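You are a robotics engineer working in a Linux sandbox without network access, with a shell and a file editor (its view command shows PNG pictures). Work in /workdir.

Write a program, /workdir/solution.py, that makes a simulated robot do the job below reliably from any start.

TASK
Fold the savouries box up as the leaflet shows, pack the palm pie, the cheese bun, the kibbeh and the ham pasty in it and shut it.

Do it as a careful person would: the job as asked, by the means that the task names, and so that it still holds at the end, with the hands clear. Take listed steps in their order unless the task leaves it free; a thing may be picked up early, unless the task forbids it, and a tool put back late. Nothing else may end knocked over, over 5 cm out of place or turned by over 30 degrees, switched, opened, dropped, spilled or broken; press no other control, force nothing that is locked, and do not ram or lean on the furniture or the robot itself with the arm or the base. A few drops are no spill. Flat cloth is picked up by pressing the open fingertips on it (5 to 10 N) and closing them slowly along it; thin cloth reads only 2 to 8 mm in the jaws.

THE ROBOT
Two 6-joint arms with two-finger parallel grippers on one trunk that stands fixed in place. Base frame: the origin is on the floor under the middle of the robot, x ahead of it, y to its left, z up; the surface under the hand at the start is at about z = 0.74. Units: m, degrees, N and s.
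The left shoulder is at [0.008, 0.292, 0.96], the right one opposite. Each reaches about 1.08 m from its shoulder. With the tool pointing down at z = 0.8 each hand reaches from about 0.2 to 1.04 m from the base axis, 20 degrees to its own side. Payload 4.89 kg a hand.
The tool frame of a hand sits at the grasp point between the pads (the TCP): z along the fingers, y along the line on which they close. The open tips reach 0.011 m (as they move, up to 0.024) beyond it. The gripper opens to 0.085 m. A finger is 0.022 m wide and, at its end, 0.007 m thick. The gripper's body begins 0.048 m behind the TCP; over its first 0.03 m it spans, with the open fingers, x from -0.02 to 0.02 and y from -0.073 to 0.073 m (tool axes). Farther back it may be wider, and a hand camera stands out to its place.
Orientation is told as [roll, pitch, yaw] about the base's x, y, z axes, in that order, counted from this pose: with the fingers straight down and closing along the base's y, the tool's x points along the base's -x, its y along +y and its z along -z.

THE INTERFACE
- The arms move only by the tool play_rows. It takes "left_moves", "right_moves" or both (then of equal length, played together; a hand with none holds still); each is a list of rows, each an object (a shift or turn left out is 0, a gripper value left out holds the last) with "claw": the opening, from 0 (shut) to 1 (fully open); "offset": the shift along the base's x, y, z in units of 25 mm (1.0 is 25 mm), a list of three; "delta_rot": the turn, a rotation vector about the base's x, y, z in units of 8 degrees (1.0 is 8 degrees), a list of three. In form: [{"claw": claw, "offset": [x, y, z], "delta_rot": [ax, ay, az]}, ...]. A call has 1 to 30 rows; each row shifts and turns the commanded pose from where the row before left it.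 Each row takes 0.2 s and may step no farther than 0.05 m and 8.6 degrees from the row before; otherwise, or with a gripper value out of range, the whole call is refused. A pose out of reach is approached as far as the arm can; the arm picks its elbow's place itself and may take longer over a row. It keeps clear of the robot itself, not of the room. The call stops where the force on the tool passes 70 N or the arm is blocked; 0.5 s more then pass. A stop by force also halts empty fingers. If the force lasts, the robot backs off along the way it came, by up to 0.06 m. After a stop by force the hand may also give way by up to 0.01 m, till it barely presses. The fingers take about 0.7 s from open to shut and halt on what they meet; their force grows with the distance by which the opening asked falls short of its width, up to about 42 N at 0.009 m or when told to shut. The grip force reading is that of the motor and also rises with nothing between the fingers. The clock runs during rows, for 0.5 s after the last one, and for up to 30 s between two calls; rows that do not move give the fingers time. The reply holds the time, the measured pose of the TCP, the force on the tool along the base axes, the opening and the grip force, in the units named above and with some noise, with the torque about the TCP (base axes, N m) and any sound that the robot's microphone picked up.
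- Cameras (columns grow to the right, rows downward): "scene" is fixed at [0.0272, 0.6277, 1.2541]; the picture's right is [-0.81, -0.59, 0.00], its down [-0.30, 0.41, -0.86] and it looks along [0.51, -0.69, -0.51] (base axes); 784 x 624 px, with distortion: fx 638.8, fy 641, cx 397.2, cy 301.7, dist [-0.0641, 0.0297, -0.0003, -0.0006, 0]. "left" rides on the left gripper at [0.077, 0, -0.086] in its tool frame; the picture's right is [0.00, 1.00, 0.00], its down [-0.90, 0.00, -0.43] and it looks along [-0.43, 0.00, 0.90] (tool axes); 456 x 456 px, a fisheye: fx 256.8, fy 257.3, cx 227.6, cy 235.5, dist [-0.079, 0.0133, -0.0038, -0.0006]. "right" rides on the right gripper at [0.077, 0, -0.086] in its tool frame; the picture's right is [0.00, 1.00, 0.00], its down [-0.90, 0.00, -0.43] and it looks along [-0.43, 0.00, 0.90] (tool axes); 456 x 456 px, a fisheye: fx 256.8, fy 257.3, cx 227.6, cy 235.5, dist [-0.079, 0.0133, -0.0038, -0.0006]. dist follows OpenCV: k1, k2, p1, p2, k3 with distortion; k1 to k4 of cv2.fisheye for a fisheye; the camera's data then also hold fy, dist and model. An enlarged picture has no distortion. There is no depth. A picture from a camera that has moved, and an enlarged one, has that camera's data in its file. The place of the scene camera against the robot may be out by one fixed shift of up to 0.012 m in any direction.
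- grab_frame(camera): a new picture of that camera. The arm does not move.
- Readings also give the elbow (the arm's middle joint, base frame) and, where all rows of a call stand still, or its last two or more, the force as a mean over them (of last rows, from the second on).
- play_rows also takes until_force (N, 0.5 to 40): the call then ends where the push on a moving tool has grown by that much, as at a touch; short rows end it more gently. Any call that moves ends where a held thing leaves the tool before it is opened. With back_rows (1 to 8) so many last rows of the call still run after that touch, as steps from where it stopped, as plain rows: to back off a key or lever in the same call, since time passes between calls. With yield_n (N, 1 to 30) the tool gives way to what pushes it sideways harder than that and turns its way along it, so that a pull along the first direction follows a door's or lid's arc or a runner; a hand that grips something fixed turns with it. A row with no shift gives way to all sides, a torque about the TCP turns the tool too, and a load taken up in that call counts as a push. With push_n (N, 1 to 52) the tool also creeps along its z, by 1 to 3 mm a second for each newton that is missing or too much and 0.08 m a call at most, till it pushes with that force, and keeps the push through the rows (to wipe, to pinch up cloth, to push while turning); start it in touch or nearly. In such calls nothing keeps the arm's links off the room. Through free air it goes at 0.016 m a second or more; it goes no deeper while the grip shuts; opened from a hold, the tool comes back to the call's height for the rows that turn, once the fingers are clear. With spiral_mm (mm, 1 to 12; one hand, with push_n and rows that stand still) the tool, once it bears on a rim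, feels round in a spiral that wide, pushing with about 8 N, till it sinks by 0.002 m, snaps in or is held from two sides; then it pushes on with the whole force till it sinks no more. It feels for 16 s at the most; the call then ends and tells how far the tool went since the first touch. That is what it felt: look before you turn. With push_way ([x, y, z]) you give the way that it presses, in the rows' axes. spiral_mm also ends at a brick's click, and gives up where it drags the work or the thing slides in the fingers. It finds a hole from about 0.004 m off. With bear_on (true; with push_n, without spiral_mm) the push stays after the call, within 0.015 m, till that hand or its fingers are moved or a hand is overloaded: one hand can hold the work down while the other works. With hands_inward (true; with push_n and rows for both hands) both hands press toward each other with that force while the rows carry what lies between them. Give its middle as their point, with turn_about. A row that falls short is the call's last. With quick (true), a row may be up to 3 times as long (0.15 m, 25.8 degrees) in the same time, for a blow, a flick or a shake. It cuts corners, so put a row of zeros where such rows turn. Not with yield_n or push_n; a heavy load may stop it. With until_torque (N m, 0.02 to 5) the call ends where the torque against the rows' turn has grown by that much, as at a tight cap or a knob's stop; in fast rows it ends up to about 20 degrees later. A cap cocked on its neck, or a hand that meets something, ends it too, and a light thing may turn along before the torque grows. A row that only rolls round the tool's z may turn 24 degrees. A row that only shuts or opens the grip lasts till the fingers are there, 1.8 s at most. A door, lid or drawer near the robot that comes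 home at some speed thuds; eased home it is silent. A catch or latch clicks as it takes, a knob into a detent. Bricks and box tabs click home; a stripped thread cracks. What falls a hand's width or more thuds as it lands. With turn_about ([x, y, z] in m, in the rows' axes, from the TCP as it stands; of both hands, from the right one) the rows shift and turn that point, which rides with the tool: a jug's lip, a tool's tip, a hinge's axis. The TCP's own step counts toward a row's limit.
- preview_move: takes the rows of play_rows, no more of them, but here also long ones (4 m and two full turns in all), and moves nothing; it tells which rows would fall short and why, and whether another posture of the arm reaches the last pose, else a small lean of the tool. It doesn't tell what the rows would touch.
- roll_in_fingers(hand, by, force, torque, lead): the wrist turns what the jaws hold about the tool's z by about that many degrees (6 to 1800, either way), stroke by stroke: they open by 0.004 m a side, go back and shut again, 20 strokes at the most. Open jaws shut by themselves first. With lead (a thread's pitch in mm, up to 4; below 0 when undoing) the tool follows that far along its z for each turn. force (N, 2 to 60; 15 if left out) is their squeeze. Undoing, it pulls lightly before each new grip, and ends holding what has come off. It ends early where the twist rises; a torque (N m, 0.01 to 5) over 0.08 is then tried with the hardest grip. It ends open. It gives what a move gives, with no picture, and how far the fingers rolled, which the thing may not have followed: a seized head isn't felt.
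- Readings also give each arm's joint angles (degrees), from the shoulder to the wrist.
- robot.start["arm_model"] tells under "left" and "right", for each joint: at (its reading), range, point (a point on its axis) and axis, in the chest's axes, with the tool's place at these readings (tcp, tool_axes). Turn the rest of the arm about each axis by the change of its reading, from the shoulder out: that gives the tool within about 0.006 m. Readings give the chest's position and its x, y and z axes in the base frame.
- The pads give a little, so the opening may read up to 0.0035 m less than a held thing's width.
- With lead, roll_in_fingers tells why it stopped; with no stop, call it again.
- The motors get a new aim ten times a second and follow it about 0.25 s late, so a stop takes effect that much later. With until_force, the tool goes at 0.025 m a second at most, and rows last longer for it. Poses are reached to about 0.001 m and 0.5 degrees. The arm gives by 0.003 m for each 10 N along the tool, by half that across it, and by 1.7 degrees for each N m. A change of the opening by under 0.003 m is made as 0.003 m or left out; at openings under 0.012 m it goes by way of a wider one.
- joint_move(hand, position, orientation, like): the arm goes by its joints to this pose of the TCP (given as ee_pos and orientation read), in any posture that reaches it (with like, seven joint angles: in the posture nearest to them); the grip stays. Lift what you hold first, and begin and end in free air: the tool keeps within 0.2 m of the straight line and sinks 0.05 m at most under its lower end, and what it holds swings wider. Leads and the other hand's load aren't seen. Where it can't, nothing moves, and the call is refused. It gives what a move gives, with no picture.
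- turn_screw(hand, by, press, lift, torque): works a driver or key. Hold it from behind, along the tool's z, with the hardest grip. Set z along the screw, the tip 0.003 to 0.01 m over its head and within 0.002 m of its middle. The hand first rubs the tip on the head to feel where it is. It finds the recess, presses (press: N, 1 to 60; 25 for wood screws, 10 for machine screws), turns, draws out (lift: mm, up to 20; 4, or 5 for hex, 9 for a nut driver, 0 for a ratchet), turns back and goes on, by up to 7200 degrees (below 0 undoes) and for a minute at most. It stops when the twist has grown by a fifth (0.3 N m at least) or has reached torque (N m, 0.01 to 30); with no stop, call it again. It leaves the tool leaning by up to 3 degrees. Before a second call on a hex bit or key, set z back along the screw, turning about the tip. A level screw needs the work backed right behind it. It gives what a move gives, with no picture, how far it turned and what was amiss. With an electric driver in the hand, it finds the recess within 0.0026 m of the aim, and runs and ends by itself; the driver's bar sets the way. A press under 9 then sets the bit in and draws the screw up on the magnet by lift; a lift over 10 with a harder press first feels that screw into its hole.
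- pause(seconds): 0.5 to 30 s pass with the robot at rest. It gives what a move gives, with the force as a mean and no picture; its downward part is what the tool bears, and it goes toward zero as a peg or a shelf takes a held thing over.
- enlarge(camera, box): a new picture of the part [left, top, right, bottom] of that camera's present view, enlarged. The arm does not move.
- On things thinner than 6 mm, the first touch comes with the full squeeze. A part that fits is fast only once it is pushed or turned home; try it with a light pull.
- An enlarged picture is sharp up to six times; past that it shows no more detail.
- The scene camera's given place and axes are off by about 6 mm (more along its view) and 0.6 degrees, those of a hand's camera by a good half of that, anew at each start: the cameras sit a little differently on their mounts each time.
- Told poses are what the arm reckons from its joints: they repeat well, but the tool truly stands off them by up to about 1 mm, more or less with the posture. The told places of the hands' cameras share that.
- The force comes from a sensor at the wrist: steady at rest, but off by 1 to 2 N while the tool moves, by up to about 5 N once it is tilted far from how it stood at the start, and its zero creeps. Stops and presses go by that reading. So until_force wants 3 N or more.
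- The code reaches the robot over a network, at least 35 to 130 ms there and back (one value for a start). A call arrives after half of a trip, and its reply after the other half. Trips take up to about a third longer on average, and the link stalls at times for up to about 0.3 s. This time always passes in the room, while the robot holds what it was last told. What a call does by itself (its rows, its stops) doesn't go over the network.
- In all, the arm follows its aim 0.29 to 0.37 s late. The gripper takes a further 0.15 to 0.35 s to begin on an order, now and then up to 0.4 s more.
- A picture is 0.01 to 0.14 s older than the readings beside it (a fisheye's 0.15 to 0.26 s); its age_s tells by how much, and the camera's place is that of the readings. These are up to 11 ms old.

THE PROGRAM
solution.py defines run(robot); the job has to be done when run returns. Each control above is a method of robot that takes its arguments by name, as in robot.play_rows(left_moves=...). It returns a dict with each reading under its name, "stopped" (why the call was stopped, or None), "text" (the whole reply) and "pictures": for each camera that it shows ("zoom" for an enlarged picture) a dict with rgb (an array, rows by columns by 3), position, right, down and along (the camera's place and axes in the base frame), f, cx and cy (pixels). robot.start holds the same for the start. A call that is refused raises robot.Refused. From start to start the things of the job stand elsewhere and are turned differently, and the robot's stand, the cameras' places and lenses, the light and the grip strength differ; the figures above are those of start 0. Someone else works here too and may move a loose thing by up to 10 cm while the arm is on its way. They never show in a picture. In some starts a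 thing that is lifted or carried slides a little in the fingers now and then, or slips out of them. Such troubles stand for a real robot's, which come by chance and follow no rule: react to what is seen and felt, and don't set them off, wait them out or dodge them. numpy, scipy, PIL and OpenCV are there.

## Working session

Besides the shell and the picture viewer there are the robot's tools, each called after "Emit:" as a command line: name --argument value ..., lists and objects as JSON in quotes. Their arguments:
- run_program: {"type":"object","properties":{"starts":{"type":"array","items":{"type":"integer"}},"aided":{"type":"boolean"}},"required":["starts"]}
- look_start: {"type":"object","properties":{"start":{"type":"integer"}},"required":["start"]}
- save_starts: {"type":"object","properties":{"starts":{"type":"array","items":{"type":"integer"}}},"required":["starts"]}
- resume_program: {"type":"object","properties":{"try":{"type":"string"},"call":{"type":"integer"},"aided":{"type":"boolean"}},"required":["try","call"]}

Start 0 reads:
clock: 0.0
left_ee_pos: [0.6461, 0.0366, 0.981]
left_orientation: [0.0, 0.0, 0.0]
left_force: [0.0, 0.0, 0.0]
left_moment: [0.0, 0.0, 0.0]
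left_gripper_width: 0.0851
left_finger_force: 0.1
left_joint angles: [22.2, 29.7, 0.0, 76.1, 105.8, 90.0, 22.2]
left_elbow: [0.252, 0.3341, 1.3288]
right_ee_pos: [0.4339, -0.544, 1.0806]
right_orientation: [0.0, -0.1, 0.0]
right_force: [0.0, 0.0, 0.0]
right_moment: [0.0, 0.0, 0.0]
right_gripper_width: 0.0851
right_finger_force: 0.0
right_joint angles: [-38.3, -16.3, 0.0, 113.0, 96.7, 89.9, -38.3]
right_elbow: [-0.0288, -0.3401, 1.368]
chest position: [0.0001, -0.0, 0.96]
chest axes: [[1.0, 0.0004, 0.0], [-0.0004, 1.0, 0.0], [0.0, 0.0, 1.0]]
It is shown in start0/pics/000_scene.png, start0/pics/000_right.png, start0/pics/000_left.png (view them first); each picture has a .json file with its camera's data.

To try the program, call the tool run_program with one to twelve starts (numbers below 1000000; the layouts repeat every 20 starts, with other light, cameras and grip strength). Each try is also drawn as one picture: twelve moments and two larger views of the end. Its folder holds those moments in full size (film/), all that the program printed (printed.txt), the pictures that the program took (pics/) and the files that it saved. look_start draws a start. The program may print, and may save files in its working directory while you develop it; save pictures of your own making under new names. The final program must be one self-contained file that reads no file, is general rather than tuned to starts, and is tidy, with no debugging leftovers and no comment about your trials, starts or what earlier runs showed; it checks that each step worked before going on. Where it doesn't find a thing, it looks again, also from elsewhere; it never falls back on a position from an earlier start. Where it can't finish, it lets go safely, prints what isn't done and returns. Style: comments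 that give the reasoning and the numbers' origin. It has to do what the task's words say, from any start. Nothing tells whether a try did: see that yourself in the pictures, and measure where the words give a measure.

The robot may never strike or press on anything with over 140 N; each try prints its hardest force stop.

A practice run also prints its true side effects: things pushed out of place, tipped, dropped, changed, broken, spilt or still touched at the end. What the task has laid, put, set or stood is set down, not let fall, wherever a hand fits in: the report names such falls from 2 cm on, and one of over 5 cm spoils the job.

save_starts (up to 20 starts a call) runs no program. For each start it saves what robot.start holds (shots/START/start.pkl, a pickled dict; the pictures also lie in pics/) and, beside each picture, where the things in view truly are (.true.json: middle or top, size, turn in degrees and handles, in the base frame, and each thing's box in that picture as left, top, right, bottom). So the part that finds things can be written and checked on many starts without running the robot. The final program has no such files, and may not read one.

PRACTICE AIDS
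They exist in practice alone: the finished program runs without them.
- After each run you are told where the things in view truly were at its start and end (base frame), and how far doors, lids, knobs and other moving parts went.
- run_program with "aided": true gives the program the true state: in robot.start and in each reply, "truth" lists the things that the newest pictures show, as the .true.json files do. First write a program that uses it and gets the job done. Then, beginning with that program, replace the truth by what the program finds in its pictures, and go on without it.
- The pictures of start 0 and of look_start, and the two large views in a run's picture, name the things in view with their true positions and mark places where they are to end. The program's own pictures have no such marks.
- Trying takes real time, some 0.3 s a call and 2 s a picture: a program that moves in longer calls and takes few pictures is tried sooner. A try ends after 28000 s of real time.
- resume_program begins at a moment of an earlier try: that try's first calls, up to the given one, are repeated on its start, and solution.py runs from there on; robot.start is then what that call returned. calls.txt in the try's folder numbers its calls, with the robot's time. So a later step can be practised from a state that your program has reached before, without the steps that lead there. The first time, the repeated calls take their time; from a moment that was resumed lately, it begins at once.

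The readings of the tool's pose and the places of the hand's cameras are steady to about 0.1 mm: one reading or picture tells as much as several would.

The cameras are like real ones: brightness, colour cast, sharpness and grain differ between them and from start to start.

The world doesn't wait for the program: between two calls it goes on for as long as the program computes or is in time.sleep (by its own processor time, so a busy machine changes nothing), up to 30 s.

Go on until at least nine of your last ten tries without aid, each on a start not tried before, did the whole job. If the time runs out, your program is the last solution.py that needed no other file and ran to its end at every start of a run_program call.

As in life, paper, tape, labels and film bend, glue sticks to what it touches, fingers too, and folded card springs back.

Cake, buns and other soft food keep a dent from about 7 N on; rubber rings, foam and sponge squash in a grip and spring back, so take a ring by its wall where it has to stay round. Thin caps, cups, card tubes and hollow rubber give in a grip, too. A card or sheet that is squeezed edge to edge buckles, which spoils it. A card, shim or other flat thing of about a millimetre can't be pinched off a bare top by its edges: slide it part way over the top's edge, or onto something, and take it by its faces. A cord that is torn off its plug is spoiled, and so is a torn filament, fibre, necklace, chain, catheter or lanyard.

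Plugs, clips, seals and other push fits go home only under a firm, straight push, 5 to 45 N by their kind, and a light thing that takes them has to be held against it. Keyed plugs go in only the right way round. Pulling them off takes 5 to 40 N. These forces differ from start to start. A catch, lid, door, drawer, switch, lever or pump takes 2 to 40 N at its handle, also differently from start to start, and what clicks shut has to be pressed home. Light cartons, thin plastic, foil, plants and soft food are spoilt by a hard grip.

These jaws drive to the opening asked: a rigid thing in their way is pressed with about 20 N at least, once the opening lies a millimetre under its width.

```bash
cd /workdir; ls -laR . | head -50; cat start0/pics/*.json; nproc; free -g; python3 -V; pip list 2>/dev/null | head -60
```

```text
.:
total 16
drwxr-xr-x  4 agent agent 4096 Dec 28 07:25 .
drwxr-xr-x 22 root  root  4096 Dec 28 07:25 ..
drwxr-xr-x  2 agent agent 4096 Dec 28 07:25 pics
drwxr-xr-x  3 agent agent 4096 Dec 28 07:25 start0

./pics:
total 8
drwxr-xr-x 2 agent agent 4096 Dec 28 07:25 .
drwxr-xr-x 4 agent agent 4096 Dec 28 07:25 ..

./start0:
total 12
drwxr-xr-x 3 agent agent 4096 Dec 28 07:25 .
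drwxr-xr-x 4 agent agent 4096 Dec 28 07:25 ..
drwxr-xr-x 2 agent agent 4096 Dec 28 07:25 pics

./start0/pics:
total 1288
drwxr-xr-x 2 agent agent   4096 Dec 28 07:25 .
drwxr-xr-x 3 agent agent   4096 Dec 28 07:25 ..
-rw-r--r-- 1 agent agent    274 Jan  1  1970 000_left.json
-rw-r--r-- 1 agent agent 312548 Jan  1  1970 000_left.png
-rw-r--r-- 1 agent agent    271 Jan  1  1970 000_right.json
-rw-r--r-- 1 agent agent 314739 Jan  1  1970 000_right.png
-rw-r--r-- 1 agent agent    279 Jan  1  1970 000_scene.json
-rw-r--r-- 1 agent agent 664213 Jan  1  1970 000_scene.png
{"position": [0.5693, 0.0376, 1.0675], "right": [-0.0006, 1.0, -0.0007], "down": [0.9027, 0.0008, 0.4303], "along": [0.4303, -0.0004, -0.9027], "f": 256.8, "cx": 227.6, "cy": 235.5, "fy": 257.3, "dist": [-0.079, 0.0133, -0.0038, -0.0006], "model": "fisheye", "age_s": 0.228}{"position": [0.3563, -0.5435, 1.1664], "right": [0.0002, 1.0, 0.0005], "down": [0.9019, -0.0003, 0.432], "along": [0.432, 0.0005, -0.9019], "f": 256.8, "cx": 227.6, "cy": 235.5, "fy": 257.3, "dist": [-0.079, 0.0133, -0.0038, -0.0006], "model": "fisheye", "age_s": 0.211}{"position": [0.0272, 0.6277, 1.2541], "right": [-0.8055, -0.5926, 0.0], "down": [-0.3025, 0.4112, -0.8599], "along": [0.5096, -0.6926, -0.5105], "f": 638.8, "cx": 397.2, "cy": 301.7, "fy": 641.0, "dist": [-0.0641, 0.0297, -0.0003, -0.0006, 0], "model": "radial", "age_s": 0.055}2
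               total        used        free      shared  buff/cache   available
Mem:               3           0           3           0           0           3
Swap:              0           0           0
Python 3.13.15
```

View /workdir/start0/pics/000_scene.png

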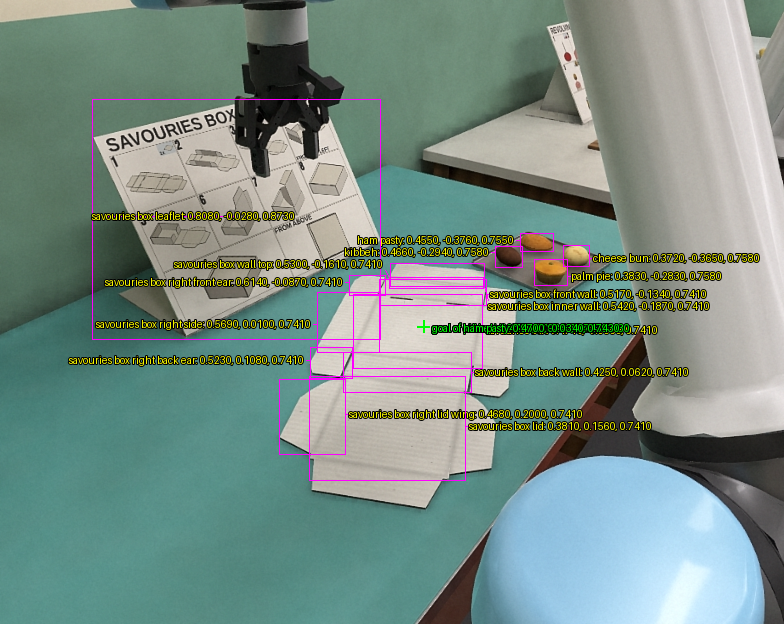

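View /workdir/start0/pics/000_left.png

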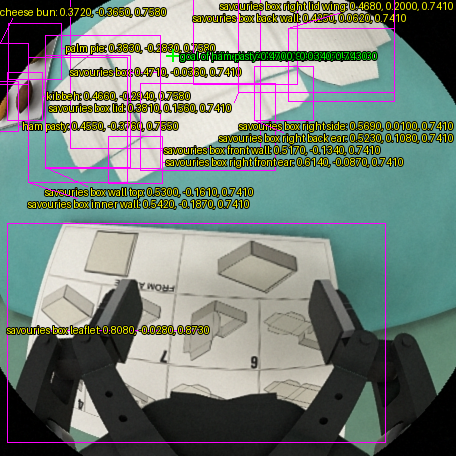

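View /workdir/start0/pics/000_right.png

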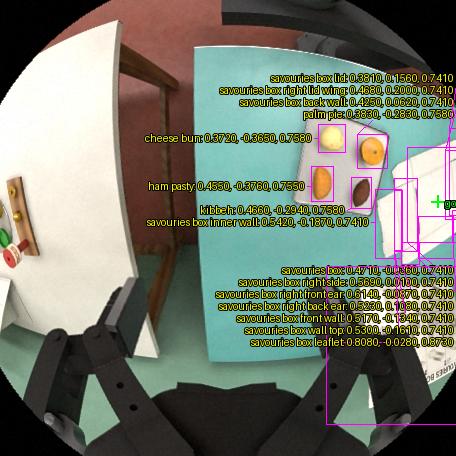

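Emit:
save_starts --starts '[0,1,2,3,4,5,6,7,8,9,10,11,12,13,14,15,16,17,18,19]'

```text
shots/0: start.pkl, pics/000_scene.true.json, pics/000_right.true.json, pics/000_left.true.json
shots/1: start.pkl, pics/000_scene.true.json, pics/000_right.true.json, pics/000_left.true.json
shots/2: start.pkl, pics/000_scene.true.json, pics/000_right.true.json, pics/000_left.true.json
shots/3: start.pkl, pics/000_scene.true.json, pics/000_right.true.json, pics/000_left.true.json
shots/4: start.pkl, pics/000_scene.true.json, pics/000_right.true.json, pics/000_left.true.json
shots/5: start.pkl, pics/000_scene.true.json, pics/000_right.true.json, pics/000_left.true.json
shots/6: start.pkl, pics/000_scene.true.json, pics/000_right.true.json, pics/000_left.true.json
shots/7: start.pkl, pics/000_scene.true.json, pics/000_right.true.json, pics/000_left.true.json
shots/8: start.pkl, pics/000_scene.true.json, pics/000_right.true.json, pics/000_left.true.json
shots/9: start.pkl, pics/000_scene.true.json, pics/000_right.true.json, pics/000_left.true.json
shots/10: start.pkl, pics/000_scene.true.json, pics/000_right.true.json, pics/000_left.true.json
shots/11: start.pkl, pics/000_scene.true.json, pics/000_right.true.json, pics/000_left.true.json
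shots/12: start.pkl, pics/000_scene.true.json, pics/000_right.true.json, pics/000_left.true.json
shots/13: start.pkl, pics/000_scene.true.json, pics/000_right.true.json, pics/000_left.true.json
shots/14: start.pkl, pics/000_scene.true.json, pics/000_right.true.json, pics/000_left.true.json
shots/15: start.pkl, pics/000_scene.true.json, pics/000_right.true.json, pics/000_left.true.json
shots/16: start.pkl, pics/000_scene.true.json, pics/000_right.true.json, pics/000_left.true.json
shots/17: start.pkl, pics/000_scene.true.json, pics/000_right.true.json, pics/000_left.true.json
shots/18: start.pkl, pics/000_scene.true.json, pics/000_right.true.json, pics/000_left.true.json
shots/19: start.pkl, pics/000_scene.true.json, pics/000_right.true.json, pics/000_left.true.json
```

```bash
cd /workdir; ls -R shots | head -40; python3 -c "
import numpy, scipy, PIL, cv2; print(numpy.__version__, scipy.__version__, PIL.__version__, cv2.__version__)"; python3 -c "import matplotlib; print('mpl')"; python3 -c "import mujoco"
```

```text
shots:
0
1
10
11
12
13
14
15
16
17
18
19
2
3
4
5
6
7
8
9

shots/0:
pics
start.pkl

shots/0/pics:
000_left.json
000_left.png
000_left.true.json
000_right.json
000_right.png
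000_right.true.json
000_scene.json
000_scene.png
000_scene.true.json

shots/1:
pics
start.pkl
2.3.5 1.16.1 12.3.0 4.12.0Traceback (most recent call last):
  File "<string>", line 1, in <module>
    import matplotlib; print('mpl')
    ^^^^^^^^^^^^^^^^^
ModuleNotFoundError: No module named 'matplotlib'
```

```bash
cd /workdir; cat shots/0/pics/000_scene.true.json; echo; python3 -c "
import pickle
d=pickle.load(open('shots/0/start.pkl','rb'))
for k,v in d.items():
    if k=='pictures':
        for c,p in v.items(): print(c,{a:(b if a!='rgb' else b.shape) for a,b in p.items()})
    else: print(k,':',v)
"
```

```text
{"time_s": 0.0, "things": [{"name": "savouries box", "centre": [0.471, -0.036, 0.741], "size": [0.163, 0.163, 0.003], "yaw": 25.0, "tilt": 0, "foot_top_z": [0.74, 0.743], "box": [353, 294, 482, 368]}, {"name": "palm pie", "centre": [0.383, -0.283, 0.758], "size": [0.054, 0.053, 0.028], "yaw": -98.0, "tilt": 0, "foot_top_z": [0.744, 0.772], "box": [534, 259, 567, 285]}, {"name": "savouries box inside", "top": [0.47, -0.034, 0.743], "size": [0.136, 0.126], "yaw": 25.0}, {"name": "cheese bun", "centre": [0.372, -0.365, 0.758], "size": [0.045, 0.045, 0.029], "yaw": -98.0, "tilt": 0, "foot_top_z": [0.744, 0.773], "box": [563, 245, 589, 266]}, {"name": "kibbeh", "centre": [0.466, -0.294, 0.758], "size": [0.062, 0.033, 0.029], "yaw": -18.0, "tilt": 0, "foot_top_z": [0.744, 0.773], "box": [495, 246, 522, 267]}, {"name": "ham pasty", "centre": [0.455, -0.376, 0.755], "size": [0.062, 0.037, 0.023], "yaw": 2.0, "tilt": 0, "foot_top_z": [0.744, 0.767], "box": [520, 233, 553, 251]}, {"name": "savouries box leaflet", "centre": [0.808, -0.028, 0.873], "size": [0.42, 0.193, 0.265], "yaw": -94.0, "tilt": 0, "foot_top_z": [0.74, 1.005], "box": [92, 99, 380, 339]}, {"name": "savouries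 box right side", "centre": [0.569, 0.01, 0.741], "moves": "turns", "axis": [0.42, -0.91, 0.0], "pivot": [0.545, -0.001, 0.741], "now": -0.0, "shut_open": [90.0, 0.0], "box": [317, 292, 379, 352]}, {"name": "savouries box right front ear", "centre": [0.614, -0.087, 0.741], "handles": [[0.62, -0.11, 0.741]], "moves": "turns", "axis": [-0.91, -0.42, 0.0], "pivot": [0.603, -0.06, 0.741], "now": -0.0, "shut_open": [90.0, 0.0], "box": [349, 275, 385, 295]}, {"name": "savouries box right back ear", "centre": [0.523, 0.108, 0.741], "handles": [[0.51, 0.126, 0.741]], "moves": "turns", "axis": [0.91, 0.42, 0.0], "pivot": [0.536, 0.081, 0.741], "now": 0.0, "shut_open": [90.0, 0.0], "box": [310, 347, 352, 378]}, {"name": "savouries box front wall", "centre": [0.517, -0.134, 0.741], "moves": "turns", "axis": [-0.91, -0.42, 0.0], "pivot": [0.506, -0.11, 0.741], "now": -0.0, "shut_open": [90.0, 0.0], "box": [379, 279, 486, 305]}, {"name": "savouries box back wall", "centre": [0.425, 0.062, 0.741], "moves": "turns", "axis": [0.91, 0.42, 0.0], "pivot": [0.436, 0.038, 0.741], "now": -0.0, "shut_open": [90.0, 0.0], "box": [343, 352, 471, 392]}, {"name": "savouries box wall top", "centre": [0.53, -0.161, 0.741], "moves": "turns", "axis": [-0.91, -0.42, 0.0], "pivot": [0.528, -0.158, 0.741], "now": -0.0, "shut_open": [90.0, 0.0], "box": [389, 277, 483, 288]}, {"name": "savouries box right lid wing", "centre": [0.468, 0.2, 0.741], "handles": [[0.478, 0.218, 0.741]], "moves": "turns", "axis": [0.42, -0.91, 0.0], "pivot": [0.451, 0.188, 0.741], "now": 0.0, "shut_open": [90.0, 0.0], "box": [279, 379, 345, 454]}, {"name": "savouries box inner wall", "centre": [0.542, -0.187, 0.741], "handles": [[0.55, -0.204, 0.741]], "moves": "turns", "axis": [-0.91, -0.42, 0.0], "pivot": [0.531, -0.164, 0.741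], "now": -0.0, "shut_open": [90.0, 0.0], "box": [390, 263, 484, 286]}, {"name": "savouries box lid", "centre": [0.381, 0.156, 0.741], "moves": "turns", "axis": [0.91, 0.42, 0.0], "pivot": [0.414, 0.086, 0.741], "now": 0.0, "shut_open": [90.0, 0.0], "box": [309, 376, 465, 480]}]}
stopped : None
text : clock: 0.0
left_ee_pos: [0.6461, 0.0366, 0.981]
left_orientation: [0.0, 0.0, 0.0]
left_force: [0.0, 0.0, 0.0]
left_moment: [0.0, 0.0, 0.0]
left_gripper_width: 0.0851
left_finger_force: 0.1
left_joint angles: [22.2, 29.7, 0.0, 76.1, 105.8, 90.0, 22.2]
left_elbow: [0.252, 0.3341, 1.3288]
right_ee_pos: [0.4339, -0.544, 1.0806]
right_orientation: [0.0, -0.1, 0.0]
right_force: [0.0, 0.0, 0.0]
right_moment: [0.0, 0.0, 0.0]
right_gripper_width: 0.0851
right_finger_force: 0.0
right_joint angles: [-38.3, -16.3, 0.0, 113.0, 96.7, 89.9, -38.3]
right_elbow: [-0.0288, -0.3401, 1.368]
chest position: [0.0001, -0.0, 0.96]
chest axes: [[1.0, 0.0004, 0.0], [-0.0004, 1.0, 0.0], [0.0, 0.0, 1.0]]
clock : 0.0
left_ee_pos : [0.6461, 0.0366, 0.981]
left_orientation : [0.0, 0.0, 0.0]
left_force : [0.0, 0.0, 0.0]
left_moment : [0.0, 0.0, 0.0]
left_gripper_width : 0.0851
left_finger_force : 0.1
left_joint angles : [22.2, 29.7, 0.0, 76.1, 105.8, 90.0, 22.2]
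left_elbow : [0.252, 0.3341, 1.3288]
right_ee_pos : [0.4339, -0.544, 1.0806]
right_orientation : [0.0, -0.1, 0.0]
right_force : [0.0, 0.0, 0.0]
right_moment : [0.0, 0.0, 0.0]
right_gripper_width : 0.0851
right_finger_force : 0.0
right_joint angles : [-38.3, -16.3, 0.0, 113.0, 96.7, 89.9, -38.3]
right_elbow : [-0.0288, -0.3401, 1.368]
chest position : [0.0001, -0.0, 0.96]
chest axes : [[1.0, 0.0004, 0.0], [-0.0004, 1.0, 0.0], [0.0, 0.0, 1.0]]
scene {'position': array([0.0272, 0.6277, 1.2541]), 'right': array([-0.8055, -0.5926,  0.    ]), 'down': array([-0.3025,  0.4112, -0.8599]), 'along': array([ 0.5096, -0.6926, -0.5105]), 'f': 638.8, 'cx': 397.2, 'cy': 301.7, 'fy': 641.0, 'dist': array([-0.0641,  0.0297, -0.0003, -0.0006,  0.    ]), 'model': 'radial', 'age_s': 0.055, 'rgb': (624, 784, 3)}
right {'position': array([ 0.3563, -0.5435,  1.1664]), 'right': array([2.e-04, 1.e+00, 5.e-04]), 'down': array([ 9.019e-01, -3.000e-04,  4.320e-01]), 'along': array([ 4.320e-01,  5.000e-04, -9.019e-01]), 'f': 256.8, 'cx': 227.6, 'cy': 235.5, 'fy': 257.3, 'dist': array([-0.079 ,  0.0133, -0.0038, -0.0006]), 'model': 'fisheye', 'age_s': 0.211, 'rgb': (456, 456, 3)}
left {'position': array([0.5693, 0.0376, 1.0675]), 'right': array([-6.e-04,  1.e+00, -7.e-04]), 'down': array([9.027e-01, 8.000e-04, 4.303e-01]), 'along': array([ 4.303e-01, -4.000e-04, -9.027e-01]), 'f': 256.8, 'cx': 227.6, 'cy': 235.5, 'fy': 257.3, 'dist': array([-0.079 ,  0.0133, -0.0038, -0.0006]), 'model': 'fisheye', 'age_s': 0.228, 'rgb': (456, 456, 3)}
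arm_model : {'left': {'at': [22.17, 29.65, 0.0, 76.09, 105.77, 89.98, 22.19], 'range': [[-170.0, 170.0], [-95.0, 112.0], [0.0, 0.0], [2.0, 164.0], [-66.0, 273.0], [-170.0, 170.0], [-175.0, 175.0]], 'point': [[0.06, 0.42, 0.0], [0.0079, 0.2922, 0.0], [0.0079, 0.2922, 0.0], [0.2521, 0.3342, 0.3693], [0.6015, 0.1918, 0.263], [0.5536, 0.0742, 0.263], [0.6462, 0.0364, 0.163]], 'axis': [[0.0, 0.0, -1.0], [0.3773, 0.9261, 0.0], [0.0, 0.0, 0.0], [0.3773, 0.9261, 0.0], [-0.3773, -0.9261, 0.0], [0.9261, -0.3773, 0.0003], [-0.0002, 0.0004, 1.0]], 'slides': [False, False, False, False, False, False, False], 'tcp': [0.6462, 0.0364, 0.0209], 'tool_axes': [[-1.0, -0.0004, -0.0002], [-0.0004, 1.0, -0.0004], [0.0002, -0.0004, -1.0]]}, 'right': {'at': [-38.33, -16.33, 0.0, 112.98, 96.72, 89.88, -38.31], 'range': [[-170.0, 170.0], [-95.0, 112.0], [0.0, 0.0], [2.0, 164.0], [-66.0, 273.0], [-170.0, 170.0], [-175.0, 175.0]], 'point': [[0.06, -0.42, 0.0], [0.1456, -0.3117, 0.0], [0.1456, -0.3117, 0.0], [-0.0294, -0.3404, 0.4078], [0.276, -0.5819, 0.3625], [0.3548, -0.4822, 0.3625], [0.4335, -0.5442, 0.2626]], 'axis': [[0.0, 0.0, 1.0], [0.6202, 0.7844, 0.0], [0.0, 0.0, 0.0], [0.6202, 0.7844, 0.0], [-0.6202, -0.7844, 0.0], [-0.7844, 0.6202, -0.0013], [0.0023, 0.0008, -1.0]], 'slides': [False, False, False, False, False, False, False], 'tcp': [0.4338, -0.5441, 0.1206], 'tool_axes': [[-1.0, 0.0003, -0.0023], [0.0003, 1.0, 0.0008], [0.0023, 0.0008, -1.0]]}}
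```

```bash
cd /workdir; mkdir -p my; python3 -c "
from PIL import Image
for part in range(2):
    W=Image.new('RGB',(4*490,3*390))
    for i in range(10):
        s=part*10+i
        im=Image.open(f'shots/{s}/pics/000_scene.png').resize((490,390))
        W.paste(im,((i%4)*490,(i//4)*390))
    W.save(f'my/scenes{part}.png')
"
```

```text
(no output)
```

View /workdir/my/scenes0.png

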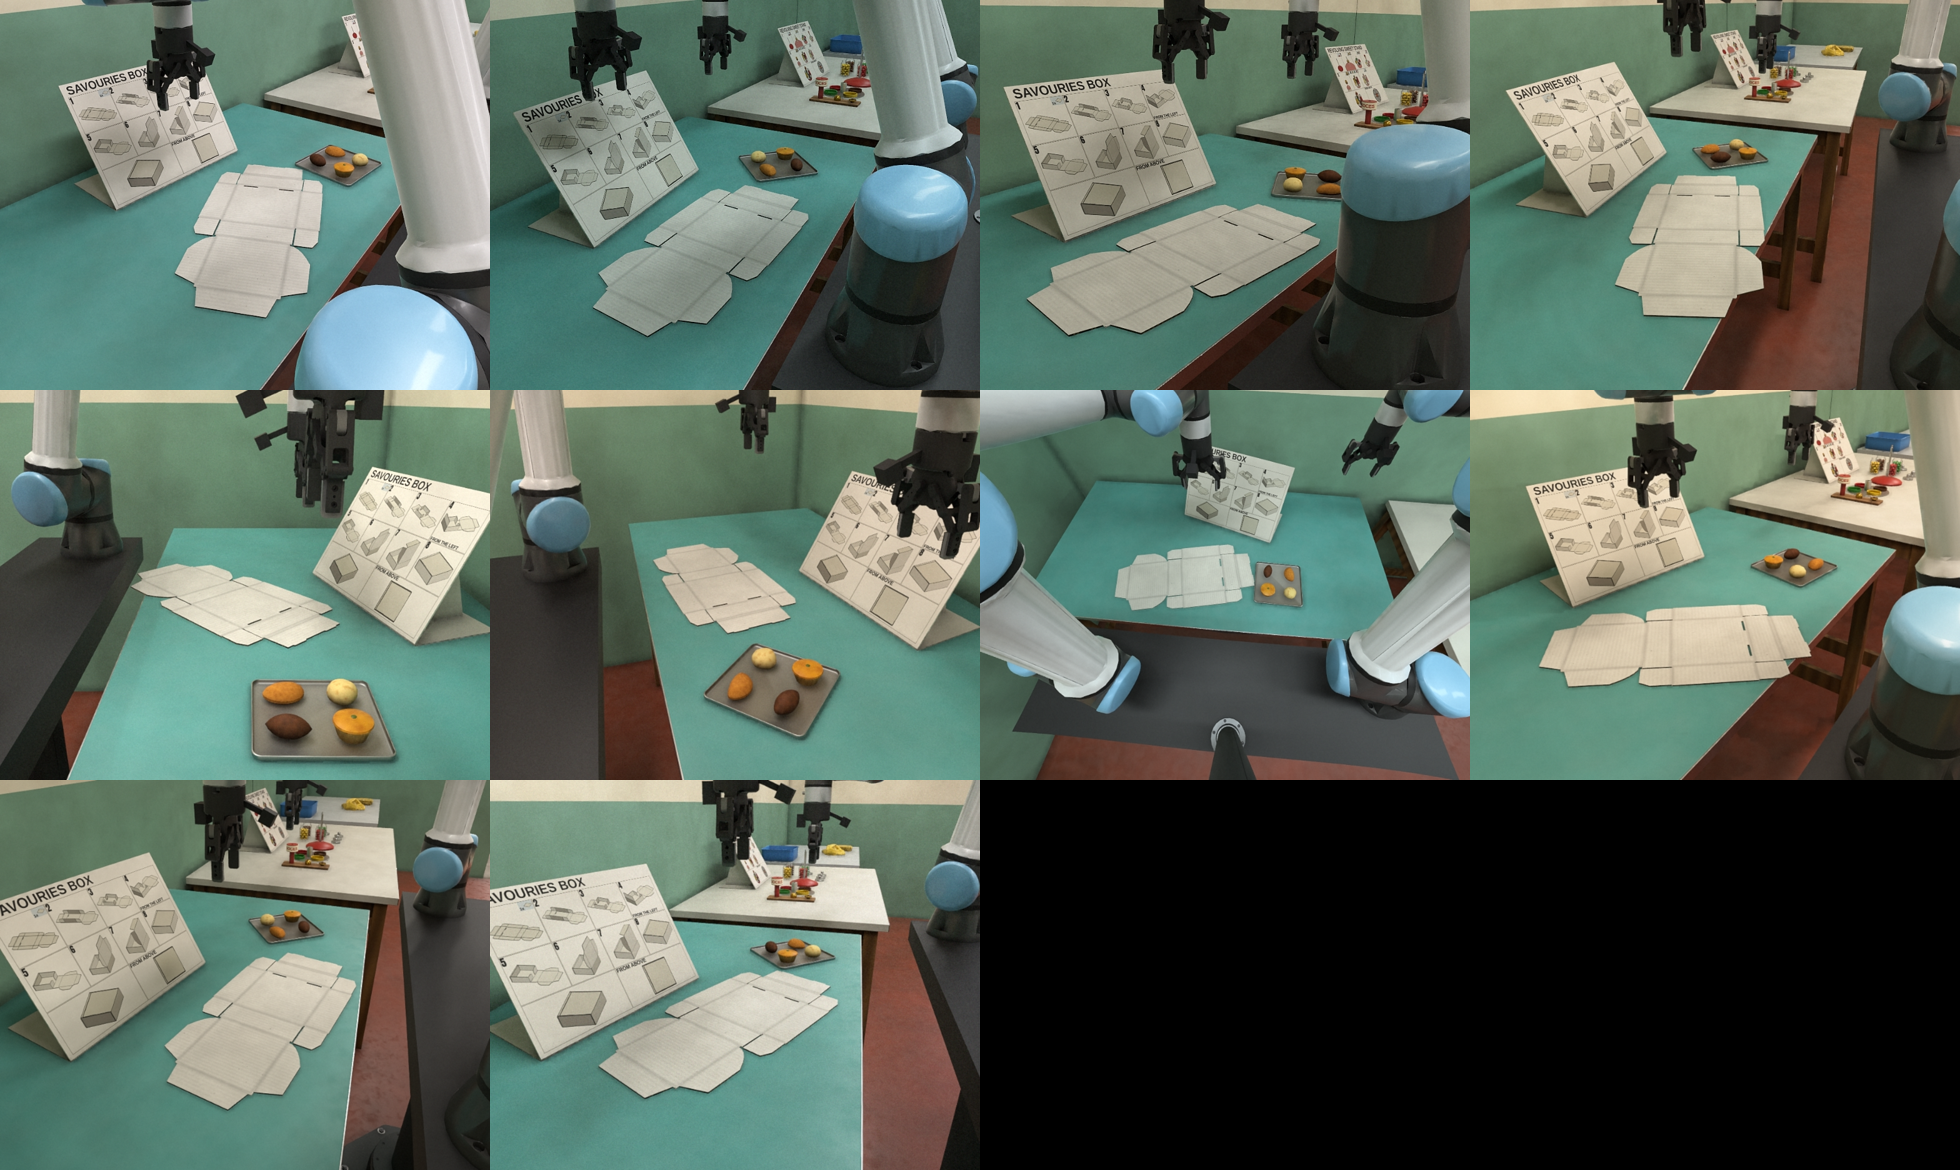

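View /workdir/my/scenes1.png

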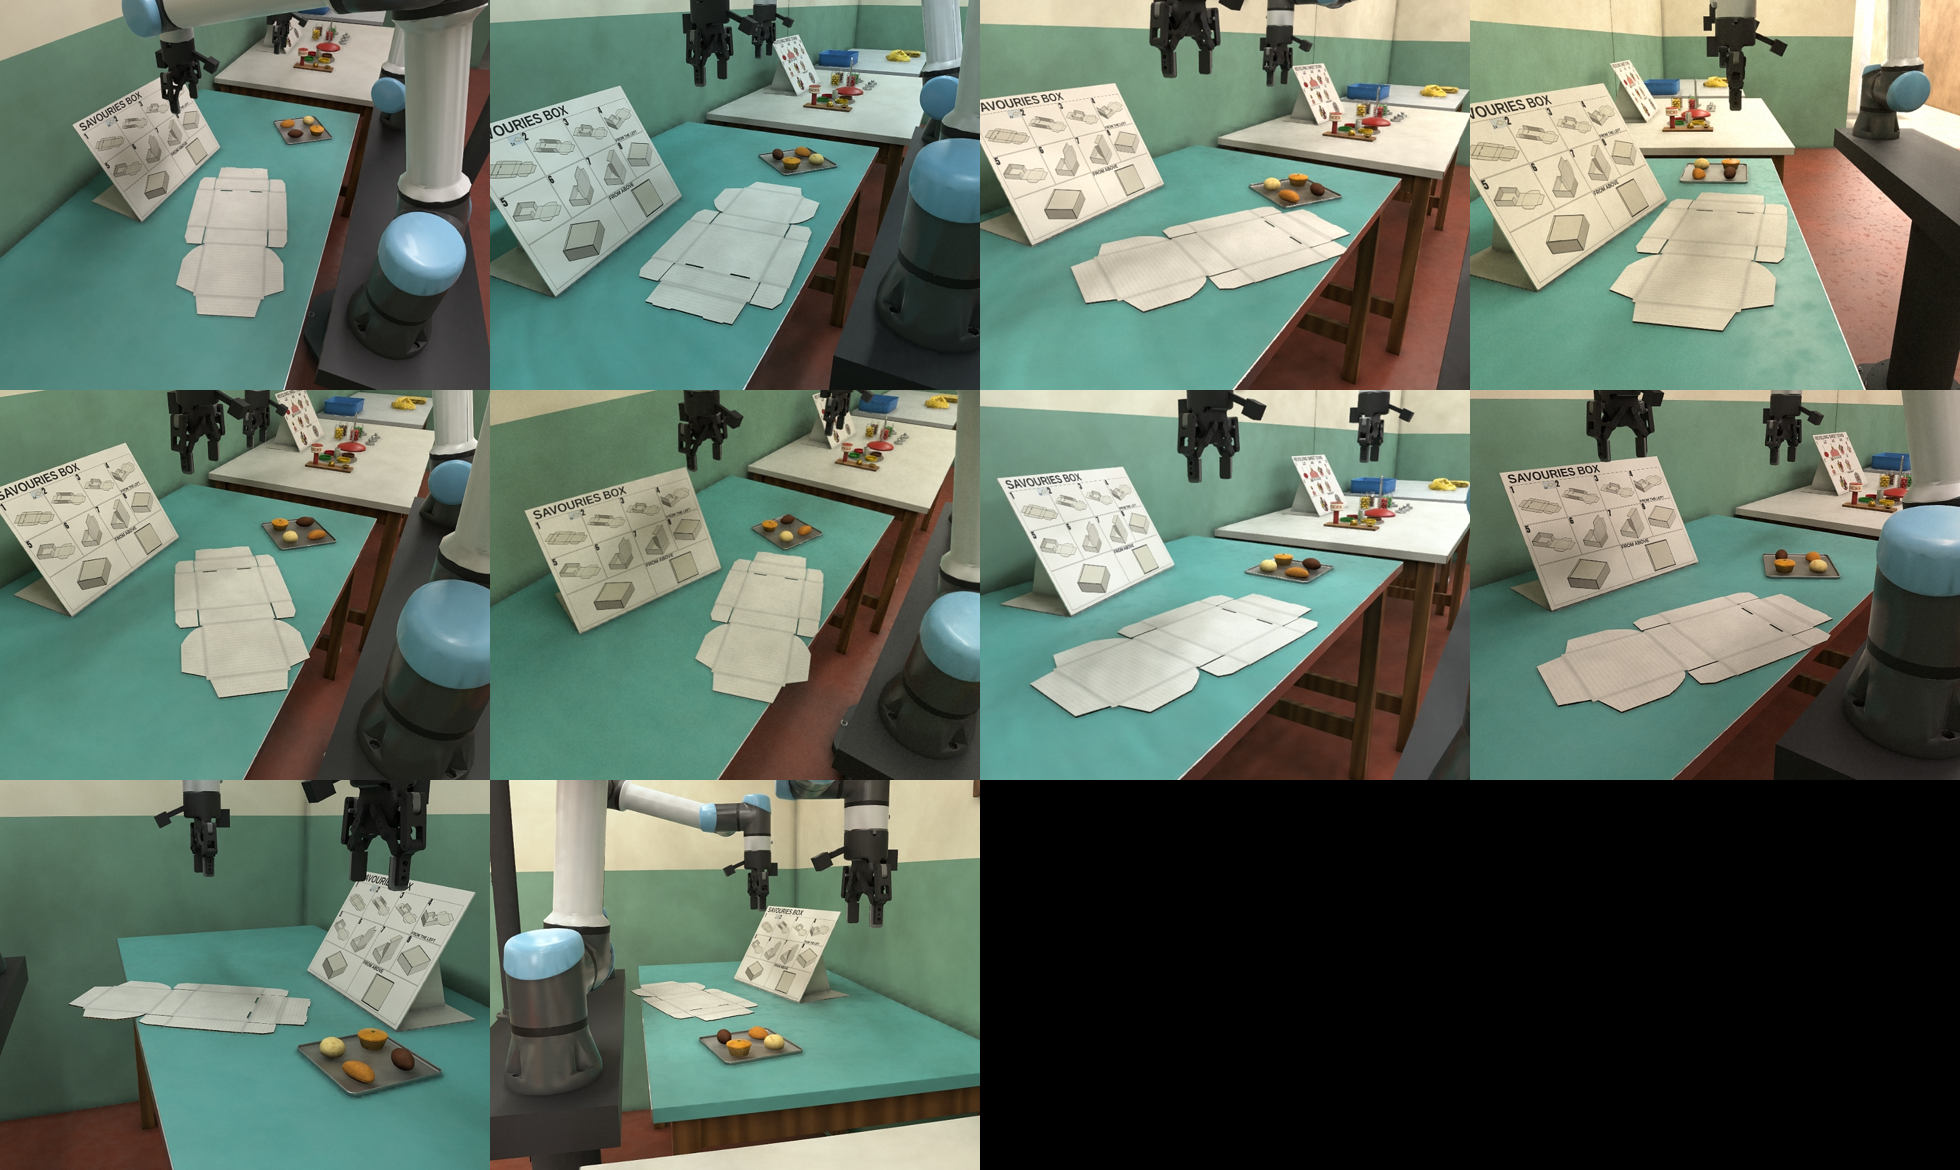

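```bash
cd /workdir; cat > my/dump.py <<'E'
import json,pickle,glob
for s in range(20):
    T={}
    for c in ('left','right','scene'):
        for t in json.load(open(f'shots/{s}/pics/000_{c}.true.json'))['things']: T[t['name']]=t
    d=pickle.load(open(f'shots/{s}/start.pkl','rb'))
    print('---',s,'L',d['left_ee_pos'],d['left_orientation'],'R',d['right_ee_pos'],d['right_orientation'],'chest',d['chest position'],d['chest axes'][0], 'cam',d['pictures']['scene']['position'])
    for n in ['savouries box','savouries box lid','savouries box leaflet','palm pie','cheese bun','kibbeh','ham pasty']:
        t=T.get(n)
        if t: print('   ',n,t['centre'],t.get('size'),t.get('yaw'))
    print('    ',[n for n in T if not n.startswith('savouries box') and n not in ('palm pie','cheese bun','kibbeh','ham pasty')])
E
python3 my/dump.py
```

```text
--- 0 L [0.6461, 0.0366, 0.981] [0.0, 0.0, 0.0] R [0.4339, -0.544, 1.0806] [0.0, -0.1, 0.0] chest [0.0001, -0.0, 0.96] [1.0, 0.0004, 0.0] cam [0.0272 0.6277 1.2541]
    savouries box [0.471, -0.036, 0.741] [0.163, 0.163, 0.003] 25.0
    savouries box lid [0.381, 0.156, 0.741] None None
    savouries box leaflet [0.808, -0.028, 0.873] [0.42, 0.193, 0.265] -94.0
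    palm pie [0.383, -0.283, 0.758] [0.054, 0.053, 0.028] -98.0
    cheese bun [0.372, -0.365, 0.758] [0.045, 0.045, 0.029] -98.0
    kibbeh [0.466, -0.294, 0.758] [0.062, 0.033, 0.029] -18.0
    ham pasty [0.455, -0.376, 0.755] [0.062, 0.037, 0.023] 2.0
     []
--- 1 L [0.6742, 0.2428, 1.0262] [0.0, 0.0, 0.0] R [0.7102, -0.2594, 0.9778] [0.0, 0.0, 0.0] chest [-0.0001, 0.0001, 0.96] [1.0, 0.0, 0.0] cam [0.0476 0.8805 1.2309]
    savouries box [0.422, 0.183, 0.741] [0.163, 0.163, 0.003] -4.0
    savouries box lid [0.435, 0.394, 0.741] None None
    savouries box leaflet [0.73, 0.177, 0.873] [0.42, 0.193, 0.265] -88.0
    palm pie [0.463, -0.229, 0.758] [0.054, 0.053, 0.028] 45.0
    cheese bun [0.523, -0.17, 0.758] [0.045, 0.045, 0.029] 45.0
    kibbeh [0.404, -0.169, 0.758] [0.062, 0.033, 0.029] 125.0
    ham pasty [0.464, -0.11, 0.755] [0.062, 0.037, 0.023] 145.0
     ['small baking tray']
--- 2 L [0.5814, 0.1424, 1.0197] [-0.1, 0.0, 0.1] R [0.5816, -0.3007, 0.9884] [-0.1, 0.0, 0.1] chest [-0.0, 0.0001, 0.9601] [1.0, 0.0004, 0.0] cam [-0.0866  0.8639  1.1327]
    savouries box [0.436, 0.221, 0.741] [0.163, 0.163, 0.003] -7.0
    savouries box leaflet [0.743, 0.182, 0.873] [0.42, 0.193, 0.265] -92.0
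    palm pie [0.511, -0.176, 0.758] [0.054, 0.053, 0.028] 117.0
    cheese bun [0.474, -0.101, 0.758] [0.045, 0.045, 0.029] 117.0
    kibbeh [0.436, -0.214, 0.758] [0.062, 0.033, 0.029] -163.0
    ham pasty [0.399, -0.139, 0.755] [0.062, 0.037, 0.023] -143.0
     ['small baking tray']
--- 3 L [0.56, 0.0218, 1.0788] [0.0, 0.0, 0.0] R [0.5209, -0.4648, 0.9769] [0.0, 0.0, 0.0] chest [0.0001, 0.0, 0.9598] [1.0, 0.0004, 0.0] cam [0.1943 0.8008 1.1721]
    savouries box [0.519, 0.062, 0.741] [0.163, 0.163, 0.003] 19.0
    savouries box leaflet [0.846, -0.027, 0.873] [0.42, 0.193, 0.265] -87.0
    palm pie [0.519, -0.287, 0.758] [0.054, 0.053, 0.028] -49.0
    cheese bun [0.574, -0.35, 0.758] [0.045, 0.045, 0.029] -49.0
    kibbeh [0.582, -0.231, 0.758] [0.062, 0.033, 0.029] 31.0
    ham pasty [0.638, -0.294, 0.755] [0.062, 0.037, 0.023] 51.0
     ['small baking tray']
--- 4 L [0.5429, 0.1398, 0.9865] [0.0, 0.0, 0.0] R [0.5036, -0.2461, 1.0531] [0.0, 0.0, 0.0] chest [-0.0001, 0.0002, 0.96] [1.0, 0.0, 0.0] cam [ 0.4016 -0.7905  1.1557]
    savouries box [0.436, 0.199, 0.741] [0.163, 0.163, 0.003] 41.0
    savouries box leaflet [0.766, 0.234, 0.873] [0.42, 0.193, 0.265] -73.0
    palm pie [0.561, -0.249, 0.758] [0.054, 0.053, 0.028] 88.0
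    cheese bun [0.565, -0.165, 0.758] [0.045, 0.045, 0.029] 88.0
    kibbeh [0.477, -0.245, 0.758] [0.062, 0.033, 0.029] 168.0
    ham pasty [0.48, -0.162, 0.755] [0.062, 0.037, 0.023] -172.0
     ['small baking tray']
--- 5 L [0.5815, 0.4352, 1.0675] [0.0, 0.0, 0.0] R [0.6431, -0.146, 1.0056] [0.0, 0.1, 0.0] chest [0.0001, -0.0001, 0.96] [1.0, 0.0, 0.0] cam [ 0.2151 -0.5896  1.2064]
    savouries box [0.464, 0.3, 0.741] [0.163, 0.163, 0.003] 7.0
    savouries box lid [0.438, 0.51, 0.741] None None
    savouries box leaflet [0.814, 0.15, 0.873] [0.42, 0.193, 0.265] -82.0
    palm pie [0.504, -0.085, 0.758] [0.054, 0.053, 0.028] 132.0
    cheese bun [0.449, -0.022, 0.758] [0.045, 0.045, 0.029] 132.0
    kibbeh [0.441, -0.141, 0.758] [0.062, 0.033, 0.029] -148.0
    ham pasty [0.386, -0.079, 0.755] [0.062, 0.037, 0.023] -128.0
     ['small baking tray']
--- 6 L [0.5441, 0.1359, 1.0572] [0.0, -0.1, 0.1] R [0.682, -0.3685, 1.0506] [-0.1, 0.0, 0.1] chest [-0.0, -0.0001, 0.9601] [1.0, 0.0004, 0.0] cam [-0.0103  0.0066  1.4746]
    savouries box [0.427, 0.143, 0.741] [0.163, 0.163, 0.003] 12.0
    savouries box leaflet [0.765, 0.044, 0.873] [0.42, 0.193, 0.265] -109.0
    palm pie [0.369, -0.109, 0.758] [0.054, 0.053, 0.028] -91.0
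    cheese bun [0.367, -0.192, 0.758] [0.045, 0.045, 0.029] -91.0
    kibbeh [0.453, -0.111, 0.758] [0.062, 0.033, 0.029] -11.0
    ham pasty [0.451, -0.195, 0.755] [0.062, 0.037, 0.023] 9.0
     []
--- 7 L [0.6538, 0.228, 1.0022] [0.0, 0.0, 0.0] R [0.6092, -0.3226, 1.0021] [0.0, 0.0, 0.1] chest [0.0001, -0.0001, 0.9599] [1.0, 0.0004, 0.0] cam [0.0237 0.8344 1.2436]
    savouries box [0.481, 0.281, 0.741] [0.163, 0.163, 0.003] -48.0
    savouries box lid [0.638, 0.422, 0.741] None None
    savouries box leaflet [0.881, 0.151, 0.873] [0.42, 0.193, 0.265] -99.0
    palm pie [0.556, -0.104, 0.758] [0.054, 0.053, 0.028] 170.0
    cheese bun [0.473, -0.089, 0.758] [0.045, 0.045, 0.029] 170.0
    kibbeh [0.541, -0.187, 0.758] [0.062, 0.033, 0.029] -110.0
    ham pasty [0.459, -0.172, 0.755] [0.062, 0.037, 0.023] -90.0
     ['small baking tray']
--- 8 L [0.5481, 0.1183, 1.0237] [0.0, 0.0, 0.0] R [0.5275, -0.4311, 1.0175] [0.0, 0.0, 0.0] chest [0.0001, -0.0, 0.96] [1.0, 0.0004, 0.0] cam [0.2911 0.8266 1.2463]
    savouries box [0.428, 0.097, 0.741] [0.163, 0.163, 0.003] -12.0
    savouries box lid [0.473, 0.304, 0.741] None None
    savouries box leaflet [0.791, 0.194, 0.873] [0.42, 0.193, 0.265] -103.0
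    palm pie [0.494, -0.324, 0.758] [0.054, 0.053, 0.028] 36.0
    cheese bun [0.562, -0.275, 0.758] [0.045, 0.045, 0.029] 36.0
    kibbeh [0.445, -0.256, 0.758] [0.062, 0.033, 0.029] 116.0
    ham pasty [0.512, -0.207, 0.755] [0.062, 0.037, 0.023] 136.0
     ['small baking tray']
--- 9 L [0.5508, 0.0998, 1.0534] [0.0, 0.0, 0.0] R [0.4686, -0.4422, 0.9923] [0.0, 0.1, 0.0] chest [0.0, 0.0, 0.9601] [1.0, 0.0004, 0.0] cam [0.3503 0.806  1.1401]
    savouries box [0.531, 0.041, 0.741] [0.163, 0.163, 0.003] -25.0
    savouries box lid [0.62, 0.233, 0.741] None None
    palm pie [0.506, -0.239, 0.758] [0.054, 0.053, 0.028] -138.0
    cheese bun [0.443, -0.295, 0.758] [0.045, 0.045, 0.029] -138.0
    kibbeh [0.562, -0.301, 0.758] [0.062, 0.033, 0.029] -58.0
    ham pasty [0.5, -0.357, 0.755] [0.062, 0.037, 0.023] -38.0
     ['small baking tray']
--- 10 L [0.6126, 0.1509, 1.0343] [0.0, 0.0, 0.1] R [0.5506, -0.4737, 0.9952] [0.0, -0.1, 0.0] chest [0.0002, 0.0001, 0.96] [1.0, 0.0004, 0.0] cam [0.1728 0.8185 1.4027]
    savouries box [0.465, 0.171, 0.741] [0.163, 0.163, 0.003] 17.0
    savouries box leaflet [0.767, 0.099, 0.873] [0.42, 0.193, 0.265] -96.0
    palm pie [0.348, -0.313, 0.758] [0.054, 0.053, 0.028] -56.0
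    cheese bun [0.395, -0.382, 0.758] [0.045, 0.045, 0.029] -56.0
    kibbeh [0.417, -0.265, 0.758] [0.062, 0.033, 0.029] 24.0
    ham pasty [0.464, -0.334, 0.755] [0.062, 0.037, 0.023] 44.0
     ['small baking tray']
--- 11 L [0.5284, 0.1871, 1.0452] [0.0, 0.0, 0.0] R [0.6587, -0.3944, 1.0257] [0.0, 0.0, 0.0] chest [0.0001, 0.0001, 0.9599] [1.0, 0.0, 0.0] cam [0.0893 0.9347 1.184 ]
    savouries box [0.42, 0.319, 0.741] [0.163, 0.163, 0.003] -175.0
    savouries box lid [0.44, 0.108, 0.741] None None
    savouries box leaflet [0.724, 0.373, 0.873] [0.42, 0.193, 0.265] -87.0
    palm pie [0.461, -0.141, 0.758] [0.054, 0.053, 0.028] -132.0
    cheese bun [0.405, -0.203, 0.758] [0.045, 0.045, 0.029] -132.0
    kibbeh [0.524, -0.197, 0.758] [0.062, 0.033, 0.029] -52.0
    ham pasty [0.469, -0.259, 0.755] [0.062, 0.037, 0.023] -32.0
     []
--- 12 L [0.5894, 0.3089, 1.0709] [0.0, -0.1, 0.1] R [0.7143, -0.2721, 1.0048] [0.0, 0.0, 0.0] chest [-0.0, -0.0002, 0.9599] [1.0, 0.0004, 0.0] cam [0.1554 0.8547 1.1085]
    savouries box [0.53, 0.196, 0.741] [0.163, 0.163, 0.003] -28.0
    savouries box lid [0.629, 0.383, 0.741] None None
    palm pie [0.589, -0.166, 0.758] [0.054, 0.053, 0.028] 59.0
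    cheese bun [0.633, -0.094, 0.758] [0.045, 0.045, 0.029] 59.0
    kibbeh [0.517, -0.122, 0.758] [0.062, 0.033, 0.029] 139.0
    ham pasty [0.56, -0.051, 0.755] [0.062, 0.037, 0.023] 159.0
     ['small baking tray']
--- 13 L [0.5413, 0.1461, 0.9833] [0.0, 0.0, 0.0] R [0.5627, -0.2352, 1.0378] [0.0, 0.0, 0.0] chest [-0.0, 0.0001, 0.9599] [1.0, 0.0, 0.0] cam [0.5789 0.9831 1.0912]
    savouries box [0.572, 0.192, 0.741] [0.163, 0.163, 0.003] -9.0
    palm pie [0.542, -0.215, 0.758] [0.054, 0.053, 0.028] -3.0
    cheese bun [0.625, -0.219, 0.758] [0.045, 0.045, 0.029] -3.0
    kibbeh [0.546, -0.131, 0.758] [0.062, 0.033, 0.029] 77.0
    ham pasty [0.629, -0.135, 0.755] [0.062, 0.037, 0.023] 97.0
     ['small baking tray']
--- 14 L [0.5276, 0.1893, 1.0603] [0.0, 0.0, 0.0] R [0.6516, -0.3233, 0.9727] [0.2, 0.1, 0.1] chest [-0.0, -0.0, 0.9599] [1.0, 0.0004, 0.0] cam [0.1245 0.8099 1.2795]
    savouries box [0.506, 0.127, 0.741] [0.163, 0.163, 0.003] 35.0
    savouries box lid [0.384, 0.3, 0.741] None None
    palm pie [0.519, -0.22, 0.758] [0.054, 0.053, 0.028] 133.0
    cheese bun [0.462, -0.158, 0.758] [0.045, 0.045, 0.029] 133.0
    kibbeh [0.457, -0.277, 0.758] [0.062, 0.033, 0.029] -147.0
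    ham pasty [0.4, -0.216, 0.755] [0.062, 0.037, 0.023] -127.0
     ['small baking tray']
--- 15 L [0.6516, 0.2391, 1.0752] [0.0, 0.0, 0.0] R [0.5151, -0.221, 1.0706] [-0.1, 0.0, 0.1] chest [0.0, 0.0, 0.9602] [1.0, 0.0, 0.0] cam [0.1418 0.8732 1.3552]
    savouries box [0.474, 0.21, 0.741] [0.163, 0.163, 0.003] 20.0
    savouries box leaflet [0.805, 0.365, 0.873] [0.42, 0.193, 0.265] -107.0
    palm pie [0.648, -0.088, 0.758] [0.054, 0.053, 0.028] 159.0
    cheese bun [0.57, -0.058, 0.758] [0.045, 0.045, 0.029] 159.0
    kibbeh [0.619, -0.166, 0.758] [0.062, 0.033, 0.029] -121.0
    ham pasty [0.541, -0.137, 0.755] [0.062, 0.037, 0.023] -101.0
     ['small baking tray']
--- 16 L [0.5524, 0.094, 1.0167] [0.0, 0.0, 0.0] R [0.4379, -0.445, 1.031] [0.1, -0.2, -0.1] chest [-0.0002, -0.0003, 0.9599] [1.0, 0.0004, 0.0] cam [0.1069 0.747  1.0752]
    savouries box [0.541, 0.089, 0.741] [0.163, 0.163, 0.003] -10.0
    palm pie [0.636, -0.379, 0.758] [0.054, 0.053, 0.028] 88.0
    cheese bun [0.64, -0.296, 0.758] [0.045, 0.045, 0.029] 88.0
    kibbeh [0.552, -0.376, 0.758] [0.062, 0.033, 0.029] 168.0
    ham pasty [0.556, -0.293, 0.755] [0.062, 0.037, 0.023] -172.0
     []
--- 17 L [0.647, 0.2845, 1.0467] [0.0, 0.0, 0.0] R [0.54, -0.1515, 1.0061] [0.0, 0.0, 0.0] chest [0.0, 0.0001, 0.96] [1.0, 0.0, 0.0] cam [-0.0111  0.9126  1.1281]
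    savouries box [0.415, 0.269, 0.741] [0.163, 0.163, 0.003] -21.0
    savouries box lid [0.49, 0.467, 0.741] None None
    savouries box leaflet [0.819, 0.195, 0.873] [0.42, 0.193, 0.265] -97.0
    palm pie [0.481, -0.072, 0.758] [0.054, 0.053, 0.028] -147.0
    cheese bun [0.411, -0.117, 0.758] [0.045, 0.045, 0.029] -147.0
    kibbeh [0.527, -0.142, 0.758] [0.062, 0.033, 0.029] -67.0
    ham pasty [0.457, -0.187, 0.755] [0.062, 0.037, 0.023] -47.0
     ['small baking tray']
--- 18 L [0.5719, 0.2292, 1.0355] [0.0, 0.0, 0.1] R [0.6771, -0.2678, 1.0688] [0.0, 0.1, 0.0] chest [-0.0001, 0.0001, 0.9599] [1.0, 0.0004, 0.0] cam [ 0.343  -0.7912  1.131 ]
    savouries box [0.595, 0.204, 0.741] [0.163, 0.163, 0.003] 62.0
    savouries box lid [0.409, 0.304, 0.741] None None
    palm pie [0.806, -0.083, 0.758] [0.054, 0.053, 0.028] -175.0
    cheese bun [0.723, -0.09, 0.758] [0.045, 0.045, 0.029] -175.0
    kibbeh [0.813, -0.166, 0.758] [0.062, 0.033, 0.029] -95.0
    ham pasty [0.73, -0.174, 0.755] [0.062, 0.037, 0.023] -75.0
     []
--- 19 L [0.5429, 0.14, 1.0293] [0.0, 0.0, 0.0] R [0.5959, -0.4079, 1.0344] [0.1, 0.0, 0.1] chest [0.0, 0.0, 0.96] [1.0, 0.0, 0.0] cam [ 0.1884 -1.2248  1.1056]
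    savouries box [0.381, 0.236, 0.741] [0.163, 0.163, 0.003] 19.0
    savouries box leaflet [0.704, 0.374, 0.873] [0.42, 0.193, 0.265] -74.0
    palm pie [0.403, -0.239, 0.758] [0.054, 0.053, 0.028] 11.0
    cheese bun [0.485, -0.223, 0.758] [0.045, 0.045, 0.029] 11.0
    kibbeh [0.387, -0.157, 0.758] [0.062, 0.033, 0.029] 91.0
    ham pasty [0.469, -0.141, 0.755] [0.062, 0.037, 0.023] 111.0
     ['small baking tray']
```

```bash
cd /workdir; cat > solution.py <<'E'
import numpy as np
def run(robot):
    r=robot.start
    print(r.get('truth'))
    # scene zooms on the leaflet
    for b in ([40,100,400,390],[50,130,150,230],[110,120,210,220],[170,115,270,215],[230,110,330,210],[70,200,190,300],[150,190,250,290],[200,180,300,280],[250,170,350,270],[120,270,260,370],[250,240,370,340]):
        robot.enlarge(camera='scene',box=b)
E
```

```text
(no output)
```

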